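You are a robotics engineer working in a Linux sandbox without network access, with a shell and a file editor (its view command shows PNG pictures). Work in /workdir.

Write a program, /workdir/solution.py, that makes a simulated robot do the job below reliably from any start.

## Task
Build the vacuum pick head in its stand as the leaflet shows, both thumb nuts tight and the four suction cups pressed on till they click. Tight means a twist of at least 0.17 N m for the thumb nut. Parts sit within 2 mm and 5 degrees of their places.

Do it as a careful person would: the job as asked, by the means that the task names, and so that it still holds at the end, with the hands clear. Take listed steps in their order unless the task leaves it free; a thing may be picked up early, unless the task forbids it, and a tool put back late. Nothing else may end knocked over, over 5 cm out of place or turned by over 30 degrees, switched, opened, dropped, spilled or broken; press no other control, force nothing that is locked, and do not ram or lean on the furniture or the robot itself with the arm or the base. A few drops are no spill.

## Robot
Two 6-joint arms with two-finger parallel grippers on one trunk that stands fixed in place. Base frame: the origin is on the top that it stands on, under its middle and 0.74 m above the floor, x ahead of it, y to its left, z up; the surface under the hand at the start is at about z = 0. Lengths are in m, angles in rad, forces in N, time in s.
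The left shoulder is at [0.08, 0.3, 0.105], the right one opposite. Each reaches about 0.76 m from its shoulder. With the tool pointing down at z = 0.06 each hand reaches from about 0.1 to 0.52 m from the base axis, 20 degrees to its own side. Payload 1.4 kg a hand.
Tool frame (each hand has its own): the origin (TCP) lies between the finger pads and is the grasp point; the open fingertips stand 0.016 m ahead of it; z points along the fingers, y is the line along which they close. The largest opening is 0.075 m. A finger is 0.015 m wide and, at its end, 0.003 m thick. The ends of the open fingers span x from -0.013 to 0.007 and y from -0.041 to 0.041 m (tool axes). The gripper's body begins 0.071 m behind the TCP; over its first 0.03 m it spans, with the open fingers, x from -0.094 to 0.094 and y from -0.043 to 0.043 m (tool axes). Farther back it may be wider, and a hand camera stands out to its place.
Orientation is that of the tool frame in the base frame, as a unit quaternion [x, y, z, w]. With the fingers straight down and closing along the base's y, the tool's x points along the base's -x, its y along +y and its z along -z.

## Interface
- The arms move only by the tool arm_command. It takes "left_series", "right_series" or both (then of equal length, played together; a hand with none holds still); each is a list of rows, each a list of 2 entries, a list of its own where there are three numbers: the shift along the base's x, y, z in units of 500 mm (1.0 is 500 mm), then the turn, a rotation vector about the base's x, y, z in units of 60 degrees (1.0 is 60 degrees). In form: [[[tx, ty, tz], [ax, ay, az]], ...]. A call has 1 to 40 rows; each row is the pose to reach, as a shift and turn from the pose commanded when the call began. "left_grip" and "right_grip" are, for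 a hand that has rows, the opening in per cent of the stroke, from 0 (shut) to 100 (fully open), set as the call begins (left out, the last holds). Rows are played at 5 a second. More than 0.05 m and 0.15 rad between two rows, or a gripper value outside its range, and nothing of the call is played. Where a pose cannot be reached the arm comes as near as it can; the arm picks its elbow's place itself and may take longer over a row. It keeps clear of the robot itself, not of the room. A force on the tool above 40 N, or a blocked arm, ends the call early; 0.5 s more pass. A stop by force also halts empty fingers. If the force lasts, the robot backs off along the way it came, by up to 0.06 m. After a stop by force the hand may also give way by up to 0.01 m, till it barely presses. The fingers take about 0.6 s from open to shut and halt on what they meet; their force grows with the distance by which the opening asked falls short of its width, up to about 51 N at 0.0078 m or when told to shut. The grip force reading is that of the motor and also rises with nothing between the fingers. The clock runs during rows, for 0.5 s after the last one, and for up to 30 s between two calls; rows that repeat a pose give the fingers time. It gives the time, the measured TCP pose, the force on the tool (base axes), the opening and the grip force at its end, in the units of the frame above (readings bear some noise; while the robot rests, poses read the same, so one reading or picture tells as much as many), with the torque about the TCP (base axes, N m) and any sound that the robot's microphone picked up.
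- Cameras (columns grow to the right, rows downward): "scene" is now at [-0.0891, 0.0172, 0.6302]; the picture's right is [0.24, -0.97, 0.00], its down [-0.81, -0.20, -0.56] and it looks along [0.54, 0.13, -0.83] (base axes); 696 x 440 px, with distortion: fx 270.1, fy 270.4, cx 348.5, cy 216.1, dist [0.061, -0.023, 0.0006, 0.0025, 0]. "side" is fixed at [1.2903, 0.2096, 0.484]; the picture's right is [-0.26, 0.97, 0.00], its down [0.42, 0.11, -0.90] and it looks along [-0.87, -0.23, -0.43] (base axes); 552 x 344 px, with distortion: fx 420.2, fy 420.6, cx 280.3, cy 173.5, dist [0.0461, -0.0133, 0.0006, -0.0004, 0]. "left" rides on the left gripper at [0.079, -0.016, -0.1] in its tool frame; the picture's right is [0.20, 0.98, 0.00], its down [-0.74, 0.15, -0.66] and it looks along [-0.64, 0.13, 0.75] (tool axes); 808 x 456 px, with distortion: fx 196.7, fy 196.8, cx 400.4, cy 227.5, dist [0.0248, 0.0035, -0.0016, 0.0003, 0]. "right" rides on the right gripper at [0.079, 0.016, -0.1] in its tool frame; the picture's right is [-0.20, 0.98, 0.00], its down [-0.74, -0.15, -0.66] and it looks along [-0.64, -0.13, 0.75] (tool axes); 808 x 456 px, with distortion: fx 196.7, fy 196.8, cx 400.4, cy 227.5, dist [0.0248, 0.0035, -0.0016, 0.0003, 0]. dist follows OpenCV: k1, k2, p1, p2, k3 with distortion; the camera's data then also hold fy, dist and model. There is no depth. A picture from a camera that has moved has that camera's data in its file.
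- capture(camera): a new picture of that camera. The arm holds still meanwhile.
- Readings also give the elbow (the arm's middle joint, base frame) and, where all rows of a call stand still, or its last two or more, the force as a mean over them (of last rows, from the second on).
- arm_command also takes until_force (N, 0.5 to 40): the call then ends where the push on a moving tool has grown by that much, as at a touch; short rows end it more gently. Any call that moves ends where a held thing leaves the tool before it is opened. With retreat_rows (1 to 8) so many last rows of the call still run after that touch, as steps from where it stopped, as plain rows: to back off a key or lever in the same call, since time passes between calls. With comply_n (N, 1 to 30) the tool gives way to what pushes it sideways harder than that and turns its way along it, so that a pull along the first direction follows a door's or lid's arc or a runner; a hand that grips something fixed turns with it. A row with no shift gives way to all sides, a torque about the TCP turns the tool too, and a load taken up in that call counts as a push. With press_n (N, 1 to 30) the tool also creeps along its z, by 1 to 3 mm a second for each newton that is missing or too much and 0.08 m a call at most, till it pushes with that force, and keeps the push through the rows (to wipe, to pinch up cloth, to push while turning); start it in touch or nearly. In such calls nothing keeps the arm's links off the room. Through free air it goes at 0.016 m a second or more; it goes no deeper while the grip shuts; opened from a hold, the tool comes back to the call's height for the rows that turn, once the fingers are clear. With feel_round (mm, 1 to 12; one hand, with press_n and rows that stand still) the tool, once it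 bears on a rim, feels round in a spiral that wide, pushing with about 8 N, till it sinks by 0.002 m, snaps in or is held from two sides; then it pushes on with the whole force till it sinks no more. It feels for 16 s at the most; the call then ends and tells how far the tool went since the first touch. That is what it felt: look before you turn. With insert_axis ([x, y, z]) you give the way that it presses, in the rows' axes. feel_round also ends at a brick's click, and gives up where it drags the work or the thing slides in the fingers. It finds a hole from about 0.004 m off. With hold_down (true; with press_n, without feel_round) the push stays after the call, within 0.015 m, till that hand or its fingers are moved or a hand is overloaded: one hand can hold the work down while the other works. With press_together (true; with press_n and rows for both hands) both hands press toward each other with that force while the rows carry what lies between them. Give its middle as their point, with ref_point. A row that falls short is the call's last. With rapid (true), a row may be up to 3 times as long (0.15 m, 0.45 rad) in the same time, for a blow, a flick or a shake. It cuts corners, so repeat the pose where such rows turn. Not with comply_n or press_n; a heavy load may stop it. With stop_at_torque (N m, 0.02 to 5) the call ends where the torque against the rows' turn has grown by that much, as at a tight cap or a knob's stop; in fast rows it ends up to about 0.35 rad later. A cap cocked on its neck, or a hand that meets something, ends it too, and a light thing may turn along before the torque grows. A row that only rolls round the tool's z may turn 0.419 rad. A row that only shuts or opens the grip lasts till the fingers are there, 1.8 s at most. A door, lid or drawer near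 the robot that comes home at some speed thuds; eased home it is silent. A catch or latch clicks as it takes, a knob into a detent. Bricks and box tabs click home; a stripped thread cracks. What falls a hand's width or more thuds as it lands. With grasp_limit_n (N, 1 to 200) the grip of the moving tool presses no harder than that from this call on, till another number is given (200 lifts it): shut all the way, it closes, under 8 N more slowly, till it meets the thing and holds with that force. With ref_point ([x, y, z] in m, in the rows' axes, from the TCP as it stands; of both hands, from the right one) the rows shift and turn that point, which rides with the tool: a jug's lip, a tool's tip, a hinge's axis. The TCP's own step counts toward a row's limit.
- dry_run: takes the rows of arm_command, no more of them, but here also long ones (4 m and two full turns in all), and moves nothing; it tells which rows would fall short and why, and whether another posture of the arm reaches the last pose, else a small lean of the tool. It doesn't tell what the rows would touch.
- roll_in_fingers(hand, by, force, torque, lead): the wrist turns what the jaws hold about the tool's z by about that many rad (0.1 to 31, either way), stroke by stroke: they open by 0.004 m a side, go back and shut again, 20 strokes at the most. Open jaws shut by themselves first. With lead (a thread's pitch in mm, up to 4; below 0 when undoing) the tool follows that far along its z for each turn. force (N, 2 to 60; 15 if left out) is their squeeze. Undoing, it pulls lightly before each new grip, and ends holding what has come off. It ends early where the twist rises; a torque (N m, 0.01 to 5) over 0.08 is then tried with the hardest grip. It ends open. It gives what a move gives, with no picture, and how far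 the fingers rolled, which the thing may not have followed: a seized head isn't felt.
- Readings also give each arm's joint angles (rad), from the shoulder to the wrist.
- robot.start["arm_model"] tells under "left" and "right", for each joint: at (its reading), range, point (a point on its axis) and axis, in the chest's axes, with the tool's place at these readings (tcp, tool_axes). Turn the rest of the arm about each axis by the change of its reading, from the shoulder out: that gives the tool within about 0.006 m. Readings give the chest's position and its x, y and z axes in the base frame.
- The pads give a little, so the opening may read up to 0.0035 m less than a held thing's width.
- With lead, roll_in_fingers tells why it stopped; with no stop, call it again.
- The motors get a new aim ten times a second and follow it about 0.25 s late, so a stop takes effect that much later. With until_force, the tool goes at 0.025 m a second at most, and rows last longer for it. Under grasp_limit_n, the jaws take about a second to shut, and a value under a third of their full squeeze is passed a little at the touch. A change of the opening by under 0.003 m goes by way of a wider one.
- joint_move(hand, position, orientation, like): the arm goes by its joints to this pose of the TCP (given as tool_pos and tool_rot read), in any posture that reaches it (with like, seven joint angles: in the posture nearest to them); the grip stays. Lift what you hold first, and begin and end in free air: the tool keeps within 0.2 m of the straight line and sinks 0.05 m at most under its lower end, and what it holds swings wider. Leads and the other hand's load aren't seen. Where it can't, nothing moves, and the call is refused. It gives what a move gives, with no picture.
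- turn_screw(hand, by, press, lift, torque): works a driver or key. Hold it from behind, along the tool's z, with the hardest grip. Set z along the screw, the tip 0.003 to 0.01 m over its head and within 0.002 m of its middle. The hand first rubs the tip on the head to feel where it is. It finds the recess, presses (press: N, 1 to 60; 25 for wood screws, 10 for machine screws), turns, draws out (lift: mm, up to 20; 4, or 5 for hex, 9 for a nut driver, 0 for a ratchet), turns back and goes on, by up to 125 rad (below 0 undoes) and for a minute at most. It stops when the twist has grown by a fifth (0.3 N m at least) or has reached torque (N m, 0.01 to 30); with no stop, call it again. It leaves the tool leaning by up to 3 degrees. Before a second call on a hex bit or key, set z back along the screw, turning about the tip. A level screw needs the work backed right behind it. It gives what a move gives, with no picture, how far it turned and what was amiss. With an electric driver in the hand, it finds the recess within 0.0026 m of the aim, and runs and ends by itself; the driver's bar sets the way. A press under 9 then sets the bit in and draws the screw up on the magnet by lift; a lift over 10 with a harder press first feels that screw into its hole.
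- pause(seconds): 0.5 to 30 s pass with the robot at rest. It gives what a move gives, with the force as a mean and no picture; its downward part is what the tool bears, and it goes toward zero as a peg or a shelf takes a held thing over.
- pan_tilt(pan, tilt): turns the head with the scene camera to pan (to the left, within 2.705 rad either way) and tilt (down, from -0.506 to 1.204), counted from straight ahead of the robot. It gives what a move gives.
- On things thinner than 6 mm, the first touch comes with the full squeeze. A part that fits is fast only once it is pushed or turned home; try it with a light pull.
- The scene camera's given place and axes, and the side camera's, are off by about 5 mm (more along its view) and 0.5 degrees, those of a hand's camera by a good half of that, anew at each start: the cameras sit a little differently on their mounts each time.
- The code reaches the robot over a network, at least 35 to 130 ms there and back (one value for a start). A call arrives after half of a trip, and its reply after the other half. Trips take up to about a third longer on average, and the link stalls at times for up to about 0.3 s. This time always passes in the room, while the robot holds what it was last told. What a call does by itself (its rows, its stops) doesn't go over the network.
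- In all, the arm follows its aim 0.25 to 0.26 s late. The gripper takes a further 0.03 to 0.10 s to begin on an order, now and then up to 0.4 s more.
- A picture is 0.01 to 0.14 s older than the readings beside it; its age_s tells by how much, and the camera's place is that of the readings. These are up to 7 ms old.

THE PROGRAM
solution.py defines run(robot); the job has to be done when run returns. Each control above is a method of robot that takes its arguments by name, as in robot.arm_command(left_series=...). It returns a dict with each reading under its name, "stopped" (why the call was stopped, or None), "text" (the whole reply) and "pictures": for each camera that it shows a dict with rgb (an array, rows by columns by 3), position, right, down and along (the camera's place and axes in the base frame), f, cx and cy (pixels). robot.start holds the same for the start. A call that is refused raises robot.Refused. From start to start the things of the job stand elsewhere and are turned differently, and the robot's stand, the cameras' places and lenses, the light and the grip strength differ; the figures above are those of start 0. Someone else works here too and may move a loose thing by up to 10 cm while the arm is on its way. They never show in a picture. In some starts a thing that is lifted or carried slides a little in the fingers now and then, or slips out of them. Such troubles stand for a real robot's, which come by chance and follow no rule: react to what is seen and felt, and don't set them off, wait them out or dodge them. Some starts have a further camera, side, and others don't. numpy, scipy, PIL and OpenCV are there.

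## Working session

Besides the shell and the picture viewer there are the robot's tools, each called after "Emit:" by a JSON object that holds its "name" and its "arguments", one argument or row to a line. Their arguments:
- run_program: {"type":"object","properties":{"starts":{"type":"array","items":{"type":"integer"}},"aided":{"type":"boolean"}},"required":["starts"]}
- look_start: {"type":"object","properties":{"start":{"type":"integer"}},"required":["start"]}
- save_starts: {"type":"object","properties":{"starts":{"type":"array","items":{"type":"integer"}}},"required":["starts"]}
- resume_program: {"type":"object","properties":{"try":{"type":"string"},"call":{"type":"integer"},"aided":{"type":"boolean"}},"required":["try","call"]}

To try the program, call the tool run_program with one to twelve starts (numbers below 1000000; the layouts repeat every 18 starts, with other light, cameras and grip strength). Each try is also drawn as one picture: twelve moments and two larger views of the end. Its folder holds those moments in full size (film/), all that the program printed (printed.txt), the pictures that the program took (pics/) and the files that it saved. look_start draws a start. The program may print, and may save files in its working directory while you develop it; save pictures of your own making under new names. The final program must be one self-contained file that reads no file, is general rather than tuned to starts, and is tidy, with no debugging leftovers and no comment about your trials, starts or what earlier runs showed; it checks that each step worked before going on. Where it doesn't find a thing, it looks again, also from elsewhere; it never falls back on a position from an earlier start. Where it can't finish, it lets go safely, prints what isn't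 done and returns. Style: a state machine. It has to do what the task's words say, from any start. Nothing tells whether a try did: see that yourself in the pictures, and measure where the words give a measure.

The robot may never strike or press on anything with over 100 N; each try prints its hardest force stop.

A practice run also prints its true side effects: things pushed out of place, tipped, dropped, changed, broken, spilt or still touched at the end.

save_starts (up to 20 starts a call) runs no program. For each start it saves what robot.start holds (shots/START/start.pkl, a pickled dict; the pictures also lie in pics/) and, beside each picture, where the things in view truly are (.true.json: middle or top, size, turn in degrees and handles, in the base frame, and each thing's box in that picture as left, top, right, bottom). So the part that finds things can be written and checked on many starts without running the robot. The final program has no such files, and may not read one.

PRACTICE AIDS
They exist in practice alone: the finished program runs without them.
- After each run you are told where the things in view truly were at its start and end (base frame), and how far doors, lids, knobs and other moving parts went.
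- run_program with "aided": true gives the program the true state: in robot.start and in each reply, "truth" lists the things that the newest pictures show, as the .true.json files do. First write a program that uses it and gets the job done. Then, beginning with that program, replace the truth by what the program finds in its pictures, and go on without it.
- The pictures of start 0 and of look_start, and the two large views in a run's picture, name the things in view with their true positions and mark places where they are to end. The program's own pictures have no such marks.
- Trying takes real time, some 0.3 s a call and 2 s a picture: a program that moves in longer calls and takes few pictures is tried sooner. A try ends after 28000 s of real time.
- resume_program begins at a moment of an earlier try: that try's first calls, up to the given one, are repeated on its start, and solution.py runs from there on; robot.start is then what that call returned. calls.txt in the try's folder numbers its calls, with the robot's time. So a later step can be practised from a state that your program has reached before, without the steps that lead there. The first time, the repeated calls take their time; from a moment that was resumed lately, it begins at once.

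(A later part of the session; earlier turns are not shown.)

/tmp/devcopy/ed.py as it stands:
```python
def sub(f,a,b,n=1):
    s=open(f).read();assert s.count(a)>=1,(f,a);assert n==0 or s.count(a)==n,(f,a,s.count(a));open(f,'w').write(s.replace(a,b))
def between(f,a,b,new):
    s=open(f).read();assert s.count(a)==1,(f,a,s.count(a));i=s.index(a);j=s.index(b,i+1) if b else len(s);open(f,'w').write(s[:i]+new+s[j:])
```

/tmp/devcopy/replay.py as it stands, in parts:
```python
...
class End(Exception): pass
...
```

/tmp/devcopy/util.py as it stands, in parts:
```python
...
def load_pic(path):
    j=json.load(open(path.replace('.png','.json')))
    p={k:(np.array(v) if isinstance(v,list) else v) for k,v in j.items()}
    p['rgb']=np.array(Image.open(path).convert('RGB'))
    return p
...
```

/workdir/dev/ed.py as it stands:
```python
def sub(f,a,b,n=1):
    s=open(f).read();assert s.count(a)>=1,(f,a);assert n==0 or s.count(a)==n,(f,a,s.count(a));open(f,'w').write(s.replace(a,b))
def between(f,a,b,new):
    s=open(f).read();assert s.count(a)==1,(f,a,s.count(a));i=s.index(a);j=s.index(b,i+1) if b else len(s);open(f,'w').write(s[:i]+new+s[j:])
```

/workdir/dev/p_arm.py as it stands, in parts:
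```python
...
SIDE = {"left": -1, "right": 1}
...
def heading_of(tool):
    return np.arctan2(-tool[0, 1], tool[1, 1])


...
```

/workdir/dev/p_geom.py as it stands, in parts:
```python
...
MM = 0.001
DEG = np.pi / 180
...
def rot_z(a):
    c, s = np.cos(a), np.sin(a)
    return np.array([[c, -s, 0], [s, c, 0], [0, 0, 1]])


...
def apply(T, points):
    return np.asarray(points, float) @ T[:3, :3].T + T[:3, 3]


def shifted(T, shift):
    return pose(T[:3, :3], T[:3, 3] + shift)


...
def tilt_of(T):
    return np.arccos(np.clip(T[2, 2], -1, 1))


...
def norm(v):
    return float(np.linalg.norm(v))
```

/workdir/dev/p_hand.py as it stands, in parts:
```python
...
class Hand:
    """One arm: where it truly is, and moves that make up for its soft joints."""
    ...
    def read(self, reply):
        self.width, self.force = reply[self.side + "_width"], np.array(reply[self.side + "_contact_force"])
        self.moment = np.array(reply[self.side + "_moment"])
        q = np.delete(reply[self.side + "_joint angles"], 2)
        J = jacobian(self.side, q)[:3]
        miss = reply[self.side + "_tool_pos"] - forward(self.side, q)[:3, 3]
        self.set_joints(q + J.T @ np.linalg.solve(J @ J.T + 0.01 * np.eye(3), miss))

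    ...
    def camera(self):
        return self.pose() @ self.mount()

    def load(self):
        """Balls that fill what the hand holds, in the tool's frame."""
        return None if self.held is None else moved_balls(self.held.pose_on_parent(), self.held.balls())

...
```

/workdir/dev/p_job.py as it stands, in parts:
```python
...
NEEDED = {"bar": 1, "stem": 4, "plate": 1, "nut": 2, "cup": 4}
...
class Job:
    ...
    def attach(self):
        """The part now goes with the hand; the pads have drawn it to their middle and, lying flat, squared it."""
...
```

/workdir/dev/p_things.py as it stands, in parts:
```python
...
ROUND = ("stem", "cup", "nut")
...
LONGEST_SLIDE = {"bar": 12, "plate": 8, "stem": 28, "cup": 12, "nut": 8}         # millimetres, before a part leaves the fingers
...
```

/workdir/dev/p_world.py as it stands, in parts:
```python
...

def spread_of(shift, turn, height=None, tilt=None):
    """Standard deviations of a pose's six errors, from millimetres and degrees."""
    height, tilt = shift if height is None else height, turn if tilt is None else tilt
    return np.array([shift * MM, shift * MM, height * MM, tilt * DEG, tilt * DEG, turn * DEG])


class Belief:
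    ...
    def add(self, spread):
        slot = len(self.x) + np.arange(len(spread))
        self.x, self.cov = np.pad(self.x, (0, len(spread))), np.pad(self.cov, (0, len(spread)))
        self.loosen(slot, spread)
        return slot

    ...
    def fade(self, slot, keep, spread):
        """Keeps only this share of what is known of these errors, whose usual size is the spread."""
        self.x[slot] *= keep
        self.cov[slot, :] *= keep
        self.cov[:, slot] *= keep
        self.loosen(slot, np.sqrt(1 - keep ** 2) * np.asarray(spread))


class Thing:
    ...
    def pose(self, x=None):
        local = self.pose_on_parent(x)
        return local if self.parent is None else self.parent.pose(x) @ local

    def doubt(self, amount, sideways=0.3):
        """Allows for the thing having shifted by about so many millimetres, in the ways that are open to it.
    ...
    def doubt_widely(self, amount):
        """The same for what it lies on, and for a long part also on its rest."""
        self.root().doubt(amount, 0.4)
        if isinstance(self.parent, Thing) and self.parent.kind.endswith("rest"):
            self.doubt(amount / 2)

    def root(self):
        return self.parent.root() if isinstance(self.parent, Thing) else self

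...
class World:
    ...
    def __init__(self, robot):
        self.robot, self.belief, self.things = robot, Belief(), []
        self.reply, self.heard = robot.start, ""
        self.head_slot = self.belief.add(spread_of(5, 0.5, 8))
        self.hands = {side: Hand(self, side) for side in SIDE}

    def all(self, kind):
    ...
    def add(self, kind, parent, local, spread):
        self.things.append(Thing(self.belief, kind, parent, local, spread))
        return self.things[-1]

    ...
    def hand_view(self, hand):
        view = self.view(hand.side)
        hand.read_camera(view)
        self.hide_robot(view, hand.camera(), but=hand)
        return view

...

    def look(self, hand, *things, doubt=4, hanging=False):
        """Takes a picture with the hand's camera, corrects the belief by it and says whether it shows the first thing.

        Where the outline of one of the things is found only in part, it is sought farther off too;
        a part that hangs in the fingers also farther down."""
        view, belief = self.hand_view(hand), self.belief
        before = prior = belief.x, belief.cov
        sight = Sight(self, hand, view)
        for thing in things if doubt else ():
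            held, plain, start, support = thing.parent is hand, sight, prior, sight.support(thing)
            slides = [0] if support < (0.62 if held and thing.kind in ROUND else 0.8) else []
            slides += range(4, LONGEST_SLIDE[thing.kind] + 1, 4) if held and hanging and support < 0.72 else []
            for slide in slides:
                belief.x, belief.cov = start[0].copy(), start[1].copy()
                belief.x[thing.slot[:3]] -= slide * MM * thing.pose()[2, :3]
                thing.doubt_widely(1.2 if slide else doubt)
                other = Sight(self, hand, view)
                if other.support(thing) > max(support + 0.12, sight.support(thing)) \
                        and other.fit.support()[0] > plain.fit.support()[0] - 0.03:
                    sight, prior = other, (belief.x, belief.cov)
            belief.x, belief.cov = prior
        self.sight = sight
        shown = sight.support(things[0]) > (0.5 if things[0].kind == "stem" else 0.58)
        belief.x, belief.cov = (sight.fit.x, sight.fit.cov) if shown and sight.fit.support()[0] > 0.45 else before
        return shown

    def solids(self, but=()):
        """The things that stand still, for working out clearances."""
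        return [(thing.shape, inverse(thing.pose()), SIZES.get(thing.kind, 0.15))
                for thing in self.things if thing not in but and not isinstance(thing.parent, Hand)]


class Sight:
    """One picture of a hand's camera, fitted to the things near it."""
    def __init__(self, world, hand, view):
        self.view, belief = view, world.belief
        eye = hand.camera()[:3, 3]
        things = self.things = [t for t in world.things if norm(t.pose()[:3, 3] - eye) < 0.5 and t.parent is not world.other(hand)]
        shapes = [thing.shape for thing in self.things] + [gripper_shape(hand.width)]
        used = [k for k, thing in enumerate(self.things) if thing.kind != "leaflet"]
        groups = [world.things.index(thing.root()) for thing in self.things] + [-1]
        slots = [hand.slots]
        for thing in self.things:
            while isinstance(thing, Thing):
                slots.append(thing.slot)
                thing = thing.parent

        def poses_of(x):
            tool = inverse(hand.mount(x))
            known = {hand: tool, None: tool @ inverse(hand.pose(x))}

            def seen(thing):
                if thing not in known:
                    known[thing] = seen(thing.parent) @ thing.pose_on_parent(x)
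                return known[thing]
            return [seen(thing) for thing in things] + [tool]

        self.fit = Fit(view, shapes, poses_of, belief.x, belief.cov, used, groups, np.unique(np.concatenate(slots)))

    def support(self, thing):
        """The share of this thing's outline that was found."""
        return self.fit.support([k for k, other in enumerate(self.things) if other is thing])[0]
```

View /tmp/a.png

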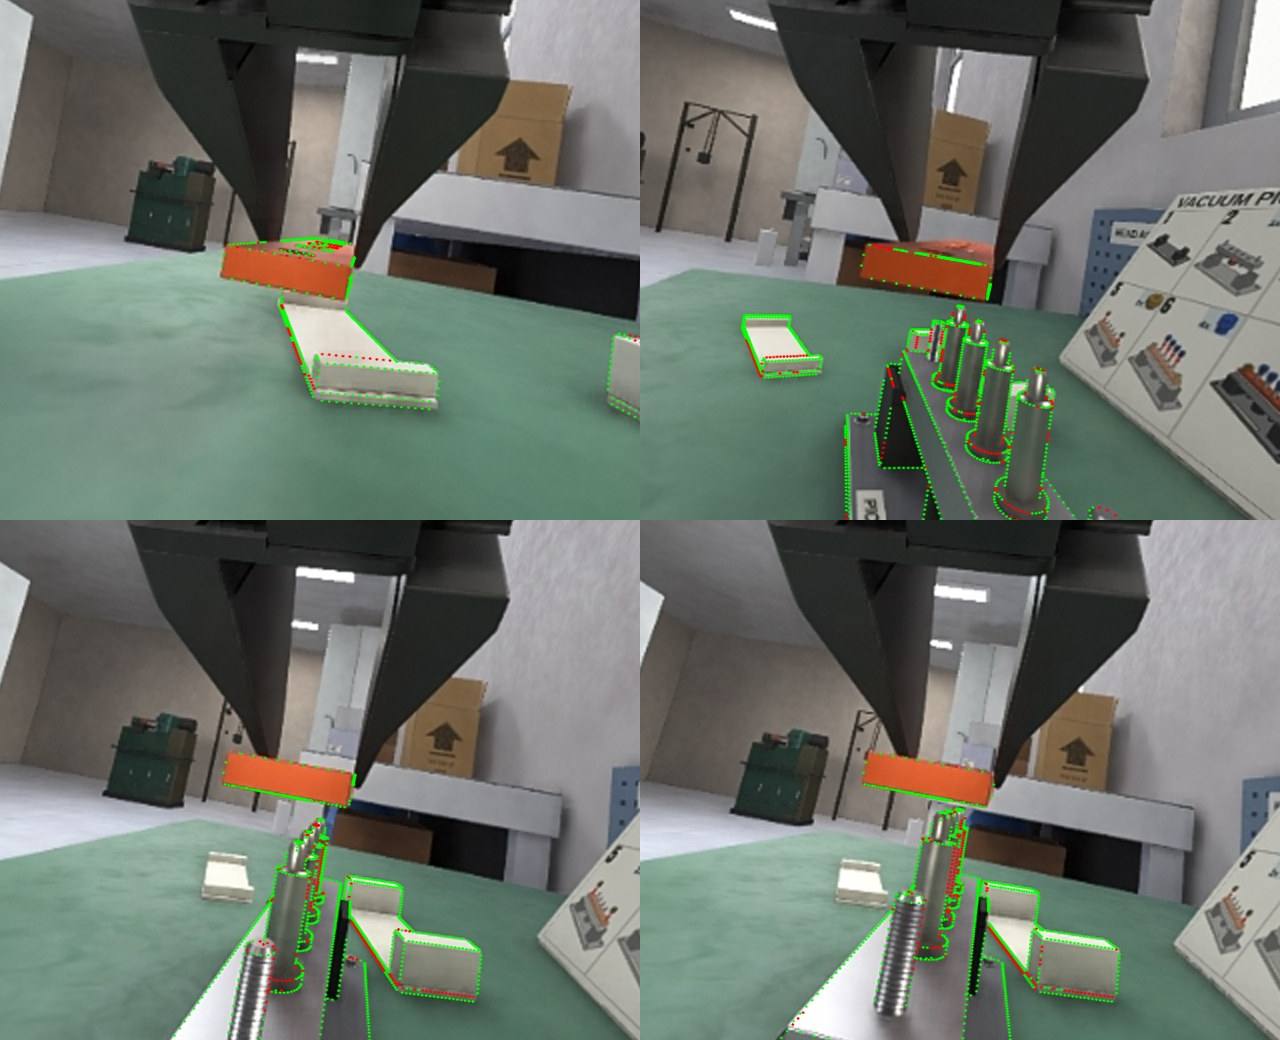

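```bash
cd /workdir/dev; cat > /tmp/e1.py <<'EOF'
exec(open('/workdir/dev/ed.py').read())
between('p_world.py','    def look(self, hand, *things, doubt=4, hanging=False):','    def solids(self','''    def look(self, hand, *things, doubt=4, hanging=False):
        """Takes a picture with the hand's camera, corrects the belief by it and says whether it shows the first thing.

        Where the outline of one of the things is found only in part, it is sought farther off too;
        a part that hangs in the fingers also farther down, if the camera sees it from the side."""
        view, belief = self.hand_view(hand), self.belief
        before = prior = belief.x, belief.cov
        sight = Sight(self, hand, view)
        for thing in things if doubt else ():
            held, plain, start, support = thing.parent is hand, sight, prior, sight.support(thing)
            slides = [0] if support < (0.62 if held and thing.kind in ROUND else 0.8) else []
            if held and hanging and support < 0.72 and tilt_of(hand.camera()) < 145 * DEG:
                slides += range(4, LONGEST_SLIDE[thing.kind] + 1, 4)
            for slide in slides:
                belief.x, belief.cov = start[0].copy(), start[1].copy()
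                belief.x[thing.slot[:3]] -= slide * MM * thing.pose()[2, :3]
                thing.doubt_widely(1.2 if slide else doubt)
                other = Sight(self, hand, view)
                if other.beats(plain, thing) and other.support(thing) > max(sight.support(thing), 0.68 * (slide > 0)):
                    sight, prior = other, (belief.x, belief.cov)
            belief.x, belief.cov = prior
        self.sight = sight
        shown = sight.support(things[0]) > (0.45 if things[0].kind == "stem" and things[0].parent is hand else 0.5 if things[0].kind == "stem" else 0.58)
        belief.x, belief.cov = (sight.fit.x, sight.fit.cov) if shown and sight.fit.support()[0] > 0.45 else before
        return shown

''')
between('p_world.py','    def support(self, thing):',None,'''    def found(self, thing):
        """The share of this thing's outline that was found, and how many points that is."""
        return self.fit.support([k for k, other in enumerate(self.things) if other is thing])

    def support(self, thing):
        return self.found(thing)[0]

    def beats(self, other, thing):
        """Whether clearly more of this thing was found than in the other fit, and no less of the whole."""
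        (share, count), (other_share, other_count) = self.found(thing), other.found(thing)
        return share > other_share + 0.12 and count > 1.1 * other_count and self.fit.support()[0] > other.fit.support()[0] - 0.03
''')
sub('p_world.py','''        self.hands = {side: Hand(self, side) for side in SIDE}
''','''        self.size_slots = {kind: self.belief.add([SIZE_SPREAD])[0] for kind in ROUND}
        self.hands = {side: Hand(self, side) for side in SIDE}
''')
sub('p_world.py','''        slots = [hand.slots]
''','''        slots = [hand.slots, list(world.size_slots.values())]
''')
sub('p_world.py','''            return [seen(thing) for thing in things] + [tool]
''','''            sizes = [x[world.size_slots[thing.kind]] if thing.kind in ROUND else 0 for thing in things]
            return [shifted(seen(thing), -size * seen(thing)[:3, 3]) for thing, size in zip(things, sizes)] + [tool]
''')
sub('p_world.py','''        view, belief = self.hand_view(hand), self.belief
        before''','''        view, belief = self.hand_view(hand), self.belief
        belief.fade(list(self.size_slots.values()), SIZE_KEEP, SIZE_SPREAD)
        before''')
sub('p_world.py','def spread_of(','''SIZE_SPREAD, SIZE_KEEP = 0.02, 0.9          # of how much larger than it is a small part looks


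def spread_of(''')
EOF
python3 /tmp/e1.py
cat > t_rel.py <<'EOF'
# passive replay from each approach to the first push: error of the part relative to its seat
exec(open('/workdir/dev/replay.py').read().split("if __name__")[0])
import re
_p=print
def print(*a,**k): pass
class Lenient(Replay):
    def __getattr__(s,name):
        def f(**k):
            cur=lambda:s.L[s.n+1-s.first]
            if name=='capture':
                while cur()[1]!='capture':
                    s.n+=1
                    for h in W[0].hands.values(): h.read(s.L[s.n-s.first][3])
                s.n+=1
                if s.n>s.last: raise End()
                rep=dict(s.L[s.n-s.first][3]);rep['pictures']={k['camera']:load_pic(s.pic[s.n])};return rep
            if cur()[1]!='capture': s.n+=1
            i=s.n-s.first
            while s.L[i][1]=='capture': i-=1
            return s.L[i][3]
        return f
W=[None];SIZE_SPREAD,SIZE_KEEP=float(sys.argv[1]),float(sys.argv[2]);RES=[]
for run in sys.argv[4:]:
    d=glob.glob(f'/workdir/runs/{run}*')[0];L=open(d+'/trace.txt').read().split('\n');steps=[];n=0
    for l in L:
        m=re.search(r'#(\d+)',l)
        if m: n=int(m.group(1))
        if l.startswith('=== approach'): steps.append({'ck':n,'looks':[]})
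        if not steps: continue
        st=steps[-1]
        if l.startswith('=== '): state=l.split()[1];st['bad']=st.get('bad') or state in('recover','shift')and 'seat' not in st
        m=re.search(r'(held|sees) \w+ .*true\[([^]]*)\]',l)
        if ' LOOK ' in l and 'push' not in st: st['looks'].append((n,state))
        if m and 'push' not in st: st['true']=np.array(m.group(2).split(),float)
        if l.startswith('   push'): st['push']=1
        if m and state=='release': st['seat']=np.array(m.group(2).split(),float)
    size={}
    for st in steps:
        if st.get('bad') or 'seat' not in st: continue
        import ckpt;r=Lenient(run,st['ck']);ckpt.G.update(globals());ckpt.G['_robot']=r
        job,state=ckpt.load(f"{r.d}/ck{st['ck']:04d}.pkl");w=W[0]=job.world;part,hand=job.part,job.hand;r.last=st['looks'][-1][0]
        if sys.argv[3]!='all' and part.kind not in sys.argv[3].split(','): continue
        if not hasattr(w,'size_slots'): w.size_slots={k:w.belief.add([SIZE_SPREAD])[0] for k in ROUND}
        try:
            first={};
            for n,state in st['looks']:
                k=first[state]=first.get(state,-1)+1
                if state=='approach':
                    if k==0: part.root().doubt(2)
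                    w.look(hand,part,doubt=12 if k==0 else 4)
                elif state=='take':
                    if k==0: w.look(hand,part,doubt=0);job.attach()
                    else: part.doubt(.5*(k==1));w.look(hand,part,hanging=True)
                elif state=='bring':
                    if k==0 or k==1 and part.kind not in ROUND:
                        part.doubt(.5)
                        if job.seat.parent.kind=='bar': job.seat.parent.doubt(.4)
                        w.look(hand,part,job.seat.parent.root(),hanging=True)
                    else: w.look(hand,part,hanging=True)
                else: w.look(hand,part)
        except End: pass
        c=apply(part.pose(),(0,0,{'bar':11,'plate':4,'stem':15.5,'cup':11,'nut':8}[part.kind]*MM))/MM
        e=np.r_[(c-job.seat.pose()[:3,3]/MM-(st['true']-st['seat']))[:2],0]@rot_z(heading_of(hand.pose()));ez=c[2]-st['true'][2]
        if norm(st['true'][:2]-st['seat'][:2])<8:
            RES.append((run,part.kind,round(job.carry.grasp.pitch/DEG),e[0],e[1],ez,w.belief.x[w.size_slots[part.kind]]*100 if part.kind in ROUND else 0))
            _p(*RES[-1][:3],np.round(RES[-1][3:],1),flush=True)
for kind in NEEDED:
    A=np.array([r[3:] for r in RES if r[1]==kind])
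    if len(A): _p('==',kind,len(A),'mean',A.mean(0).round(2),'rms',np.sqrt((A**2).mean(0)).round(2),'max',np.abs(A).max(0).round(1))
EOF
R=$(for s in 198 199 200 205 206 207 208 209 210 212 214; do echo 027_start$s; done)
(OMP_NUM_THREADS=1 python3 t_rel.py 0.0001 0.9 stem,nut,cup $R > /tmp/r0 2>&1 &); OMP_NUM_THREADS=1 timeout 570 python3 t_rel.py 0.02 0.9 stem,nut,cup $R > /tmp/r1 2>&1; paste /tmp/r0 /tmp/r1 | cut -c1-150 | sed 's/027_start//g' | head -50; grep == /tmp/r0 /tmp/r1
```

```text
198 stem 45 [ 0.5  0.2  0.1 -0. ]	198 stem 45 [ 0.2  0.1  0.2 -0.3]
198 stem 40 [ 1.   0.2 -0.  -0. ]	198 stem 40 [ 0.6  0.1  0.2 -0. ]
198 stem 40 [ 1.2 -0.2 -0.1 -0. ]	198 stem 40 [ 0.9 -0.3  0.  -0.1]
198 stem 30 [ 1.2 -0.4  0.2  0. ]	198 stem 30 [ 1.5 -0.4  0.   0.5]
198 nut 25 [-1.2 -0.5  0.5  0. ]	198 nut 25 [-0.9 -0.5  0.3  0.4]
198 nut 45 [-1.2  0.5  0.5  0. ]	198 nut 45 [-0.6  0.5  0.1  1.2]
198 cup 45 [ 1.5 -0.1 -0.1 -0. ]	198 cup 45 [ 1.6 -0.2 -0.6 -0.2]
198 cup 45 [ 0.9 -0.2  0.2 -0. ]	198 cup 45 [ 0.7 -0.3 -0.1 -0.4]
198 cup 40 [ 0.9 -0.8  0.4 -0. ]	198 cup 40 [ 0.7 -0.9  0.4 -0.6]
198 cup 35 [ 0.4 -1.4  0.  -0. ]	198 cup 35 [ 0.8 -1.3 -0.3  0.5]
199 stem 45 [ 0.9 -0.2 -0.3 -0. ]	199 stem 45 [ 0.2 -0.2 -0.1 -1. ]
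199 stem 45 [ 0.8 -0.2  0.2 -0. ]	199 stem 45 [ 0.  -0.2  0.4 -0.6]
199 stem 35 [ 0.2 -0.7 -0.3 -0. ]	199 stem 35 [-0.6 -0.8  0.2  0.4]
199 stem 40 [ 1.5  0.4 -0.3 -0. ]	199 stem 40 [ 0.8  0.3  0.  -0.7]
199 nut 20 [-1.4 -0.1  0.8  0. ]	199 nut 20 [-0.9 -0.1  0.4  0.5]
199 nut 45 [-1.6 -0.1  0.8  0. ]	199 nut 45 [-0.4 -0.   0.5  1.8]
199 cup 45 [-0.3 -0.1  0.1 -0. ]	199 cup 45 [-1.  -0.2  0.1 -0.6]
199 cup 40 [-1.1  0.5  0.8 -0. ]	199 cup 40 [-1.5  0.5  1.1 -0.1]
199 cup 40 [-0.4 -0.2  0.7 -0. ]	199 cup 40 [-0.4 -0.1  0.8  0.2]
199 cup 35 [-0.5  0.4  0.  -0. ]	199 cup 35 [-0.1  0.4 -0.1 -0.1]
200 stem 20 [-1.6 -1.7  2.  -0. ]	200 stem 20 [-2.3 -1.6  2.6 -1.2]
200 stem 20 [ 1.1 -0.  -1.4 -0. ]	200 stem 20 [ 0.2 -0.1 -0.4 -1.5]
200 stem 15 [ 0.4 -0.2 -2.3  0. ]	200 stem 15 [-0.2 -0.3 -1.5 -1.2]
200 stem 15 [ 2.5 -0.  -1.5 -0. ]	200 stem 15 [ 0.2 -0.3 -1.5  0.4]
200 nut 10 [ 0.5 -0.3  0.4  0. ]	200 nut 10 [ 0.4 -0.4  0.4  0.6]
205 stem 10 [-0.3  1.   0.8 -0. ]	205 stem 10 [0.  1.  0.5 0.7]
205 stem 20 [ 1.4  0.4 -0.3 -0. ]	205 stem 20 [ 0.8  0.3  0.3 -0.8]
205 stem 25 [ 1.2 -0.7 -0.9 -0. ]	205 stem 25 [ 0.6 -0.7 -0.5 -0.9]
205 stem 30 [ 1.5 -0.4 -0.2  0. ]	205 stem 30 [ 1.1 -0.5  0.1 -0.3]
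205 nut -20 [ 0.3 -0.3 -1.   0. ]	205 nut -20 [ 0.4 -0.3 -1.5  0.5]
205 nut -15 [-0.3 -0.6 -0.8  0. ]	205 nut -15 [ 0.2 -0.6 -2.2  1.3]
205 cup 30 [-1.  -0.3  0.9  0. ]	205 cup 30 [-0.4 -0.2  0.6  0.5]
205 cup 10 [-0.6 -0.1  0.1 -0. ]	205 cup 10 [-0.2 -0.  -0.6  1.1]
205 cup 10 [-1.1 -0.8  0.5  0. ]	205 cup 10 [-0.7 -0.8 -0.2  0.7]
205 cup 10 [ 0.5 -0.6  0.5  0. ]	205 cup 10 [ 0.5 -0.7  0.3  0.1]
206 stem 20 [ 0.9 -0.2 -0.6 -0. ]	206 stem 20 [ 0.5 -0.3 -0.3 -0.9]
206 stem 20 [ 0.6  1.6 -0.  -0. ]	206 stem 20 [ 0.4  1.5  0.2 -0.4]
206 stem 20 [1.  0.4 0.3 0. ]	206 stem 20 [ 0.7  0.3  0.6 -0.6]
206 stem 25 [0.6 0.9 0.  0. ]	206 stem 25 [ 0.2  0.9  0.3 -0.5]
206 nut 0 [ 0.5 -0.9 -0.4  0. ]	206 nut 0 [ 0.7 -0.9 -0.8  0.2]
206 nut 15 [-0.3  0.8  0.9  0. ]	206 nut 15 [0.3 0.9 0.1 0.9]
206 cup 10 [ 0.2  0.1 -0.2 -0. ]	206 cup 10 [ 0.4  0.1 -0.4  0.1]
206 cup 10 [ 0.7 -0.2 -0.5 -0. ]	206 cup 10 [ 0.8 -0.2 -0.9  0.1]
206 cup 10 [ 0.7  0.  -0.1 -0. ]	206 cup 10 [ 0.9  0.5 -0.7 -0.2]
206 cup 10 [ 0.8 -0.8 -0.3 -0. ]	206 cup 10 [ 0.8 -0.8 -0.3  0.1]
207 stem 25 [ 0.3 -0.5 -0.6 -0. ]	207 stem 25 [-0.3 -0.4 -0.1 -0.7]
207 stem 25 [ 0.7 -0.5 -0.6 -0. ]	207 stem 25 [ 0.3 -0.4 -0.3 -0.5]
207 stem 20 [-0.1  0.3  1.1  0. ]	207 stem 20 [-0.2  0.3  0.7 -1.6]
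207 stem 15 [ 0.7 -0.2 -0.5 -0. ]	207 stem 15 [-0.  -0.1  0.4 -1.4]
207 nut 10 [-0.6  0.4 -0.1 -0. ]	207 nut 10 [-0.8  0.4  0.  -0.2]
```

```bash
cd /workdir/dev; cat parts.txt; wc -l p_*.py; cat build.py; ls old | tail -5; ls /workdir/runs | tail -15
```

```text
p_geom
p_shape
p_view
p_fit
p_things
p_arm
p_survey
p_world
p_hand
p_plan
p_grasp
p_job
   142 p_arm.py
   126 p_fit.py
    95 p_geom.py
   212 p_grasp.py
   255 p_hand.py
   580 p_job.py
   116 p_plan.py
   115 p_shape.py
   133 p_survey.py
   122 p_things.py
    88 p_view.py
   224 p_world.py
  2208 total
import sys,re,glob
a=dict(x.split('=') for x in sys.argv[1:] if '=' in x)
src=open('/workdir/dev/p_head.py').read() if glob.glob('/workdir/dev/p_head.py') else ''
for p in open('/workdir/dev/parts.txt').read().split(): src+=open(f'/workdir/dev/{p}.py').read().strip('\n')+'\n\n\n'
src=src.rstrip('\n')+'\n'
if 'final' not in sys.argv:
    res=None
    if 'ck' in a:
        run,n=a['ck'].split(':');res=(glob.glob(f'/workdir/runs/{run}*/ck{int(n):04d}.pkl')[0],int(n));print(res)
    src+=f"\n_RESUME={res!r}\n_STOP={a.get('stop')!r}\n_OVERLAY={a.get('ov','1')=='1'}\n_HOOK=None\n"
    tail=open('/workdir/dev/dev_tail.py').read()
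    if 'quiet' not in a or a['quiet']=='1':
        tail+='''
_out=open('trace.txt','w');_print=print
def print(*a,**k):
    _print(*a,file=_out,flush=True)
    if not str(a[0]).startswith(' ') and not str(a[0]).startswith(('=== ','carry','seated','strokes','nut at')) or str(a[0]).startswith('=== END'): _print(*a)
'''
    src+=tail
    if 'hook' in a: src+='\n'+open('/workdir/dev/'+a['hook']).read()+'\n_HOOK=hook\n'
open('/workdir/solution.py','w').write(src);compile(src,'solution.py','exec');print(len(src.split('\n')),'lines')
p_view.py
p_world.py
v24
v25
v26
026_start2
026_start3
026_start6
026_start7
027_start198
027_start199
027_start200
027_start205
027_start206
027_start207
027_start208
027_start209
027_start210
027_start212
027_start214
```

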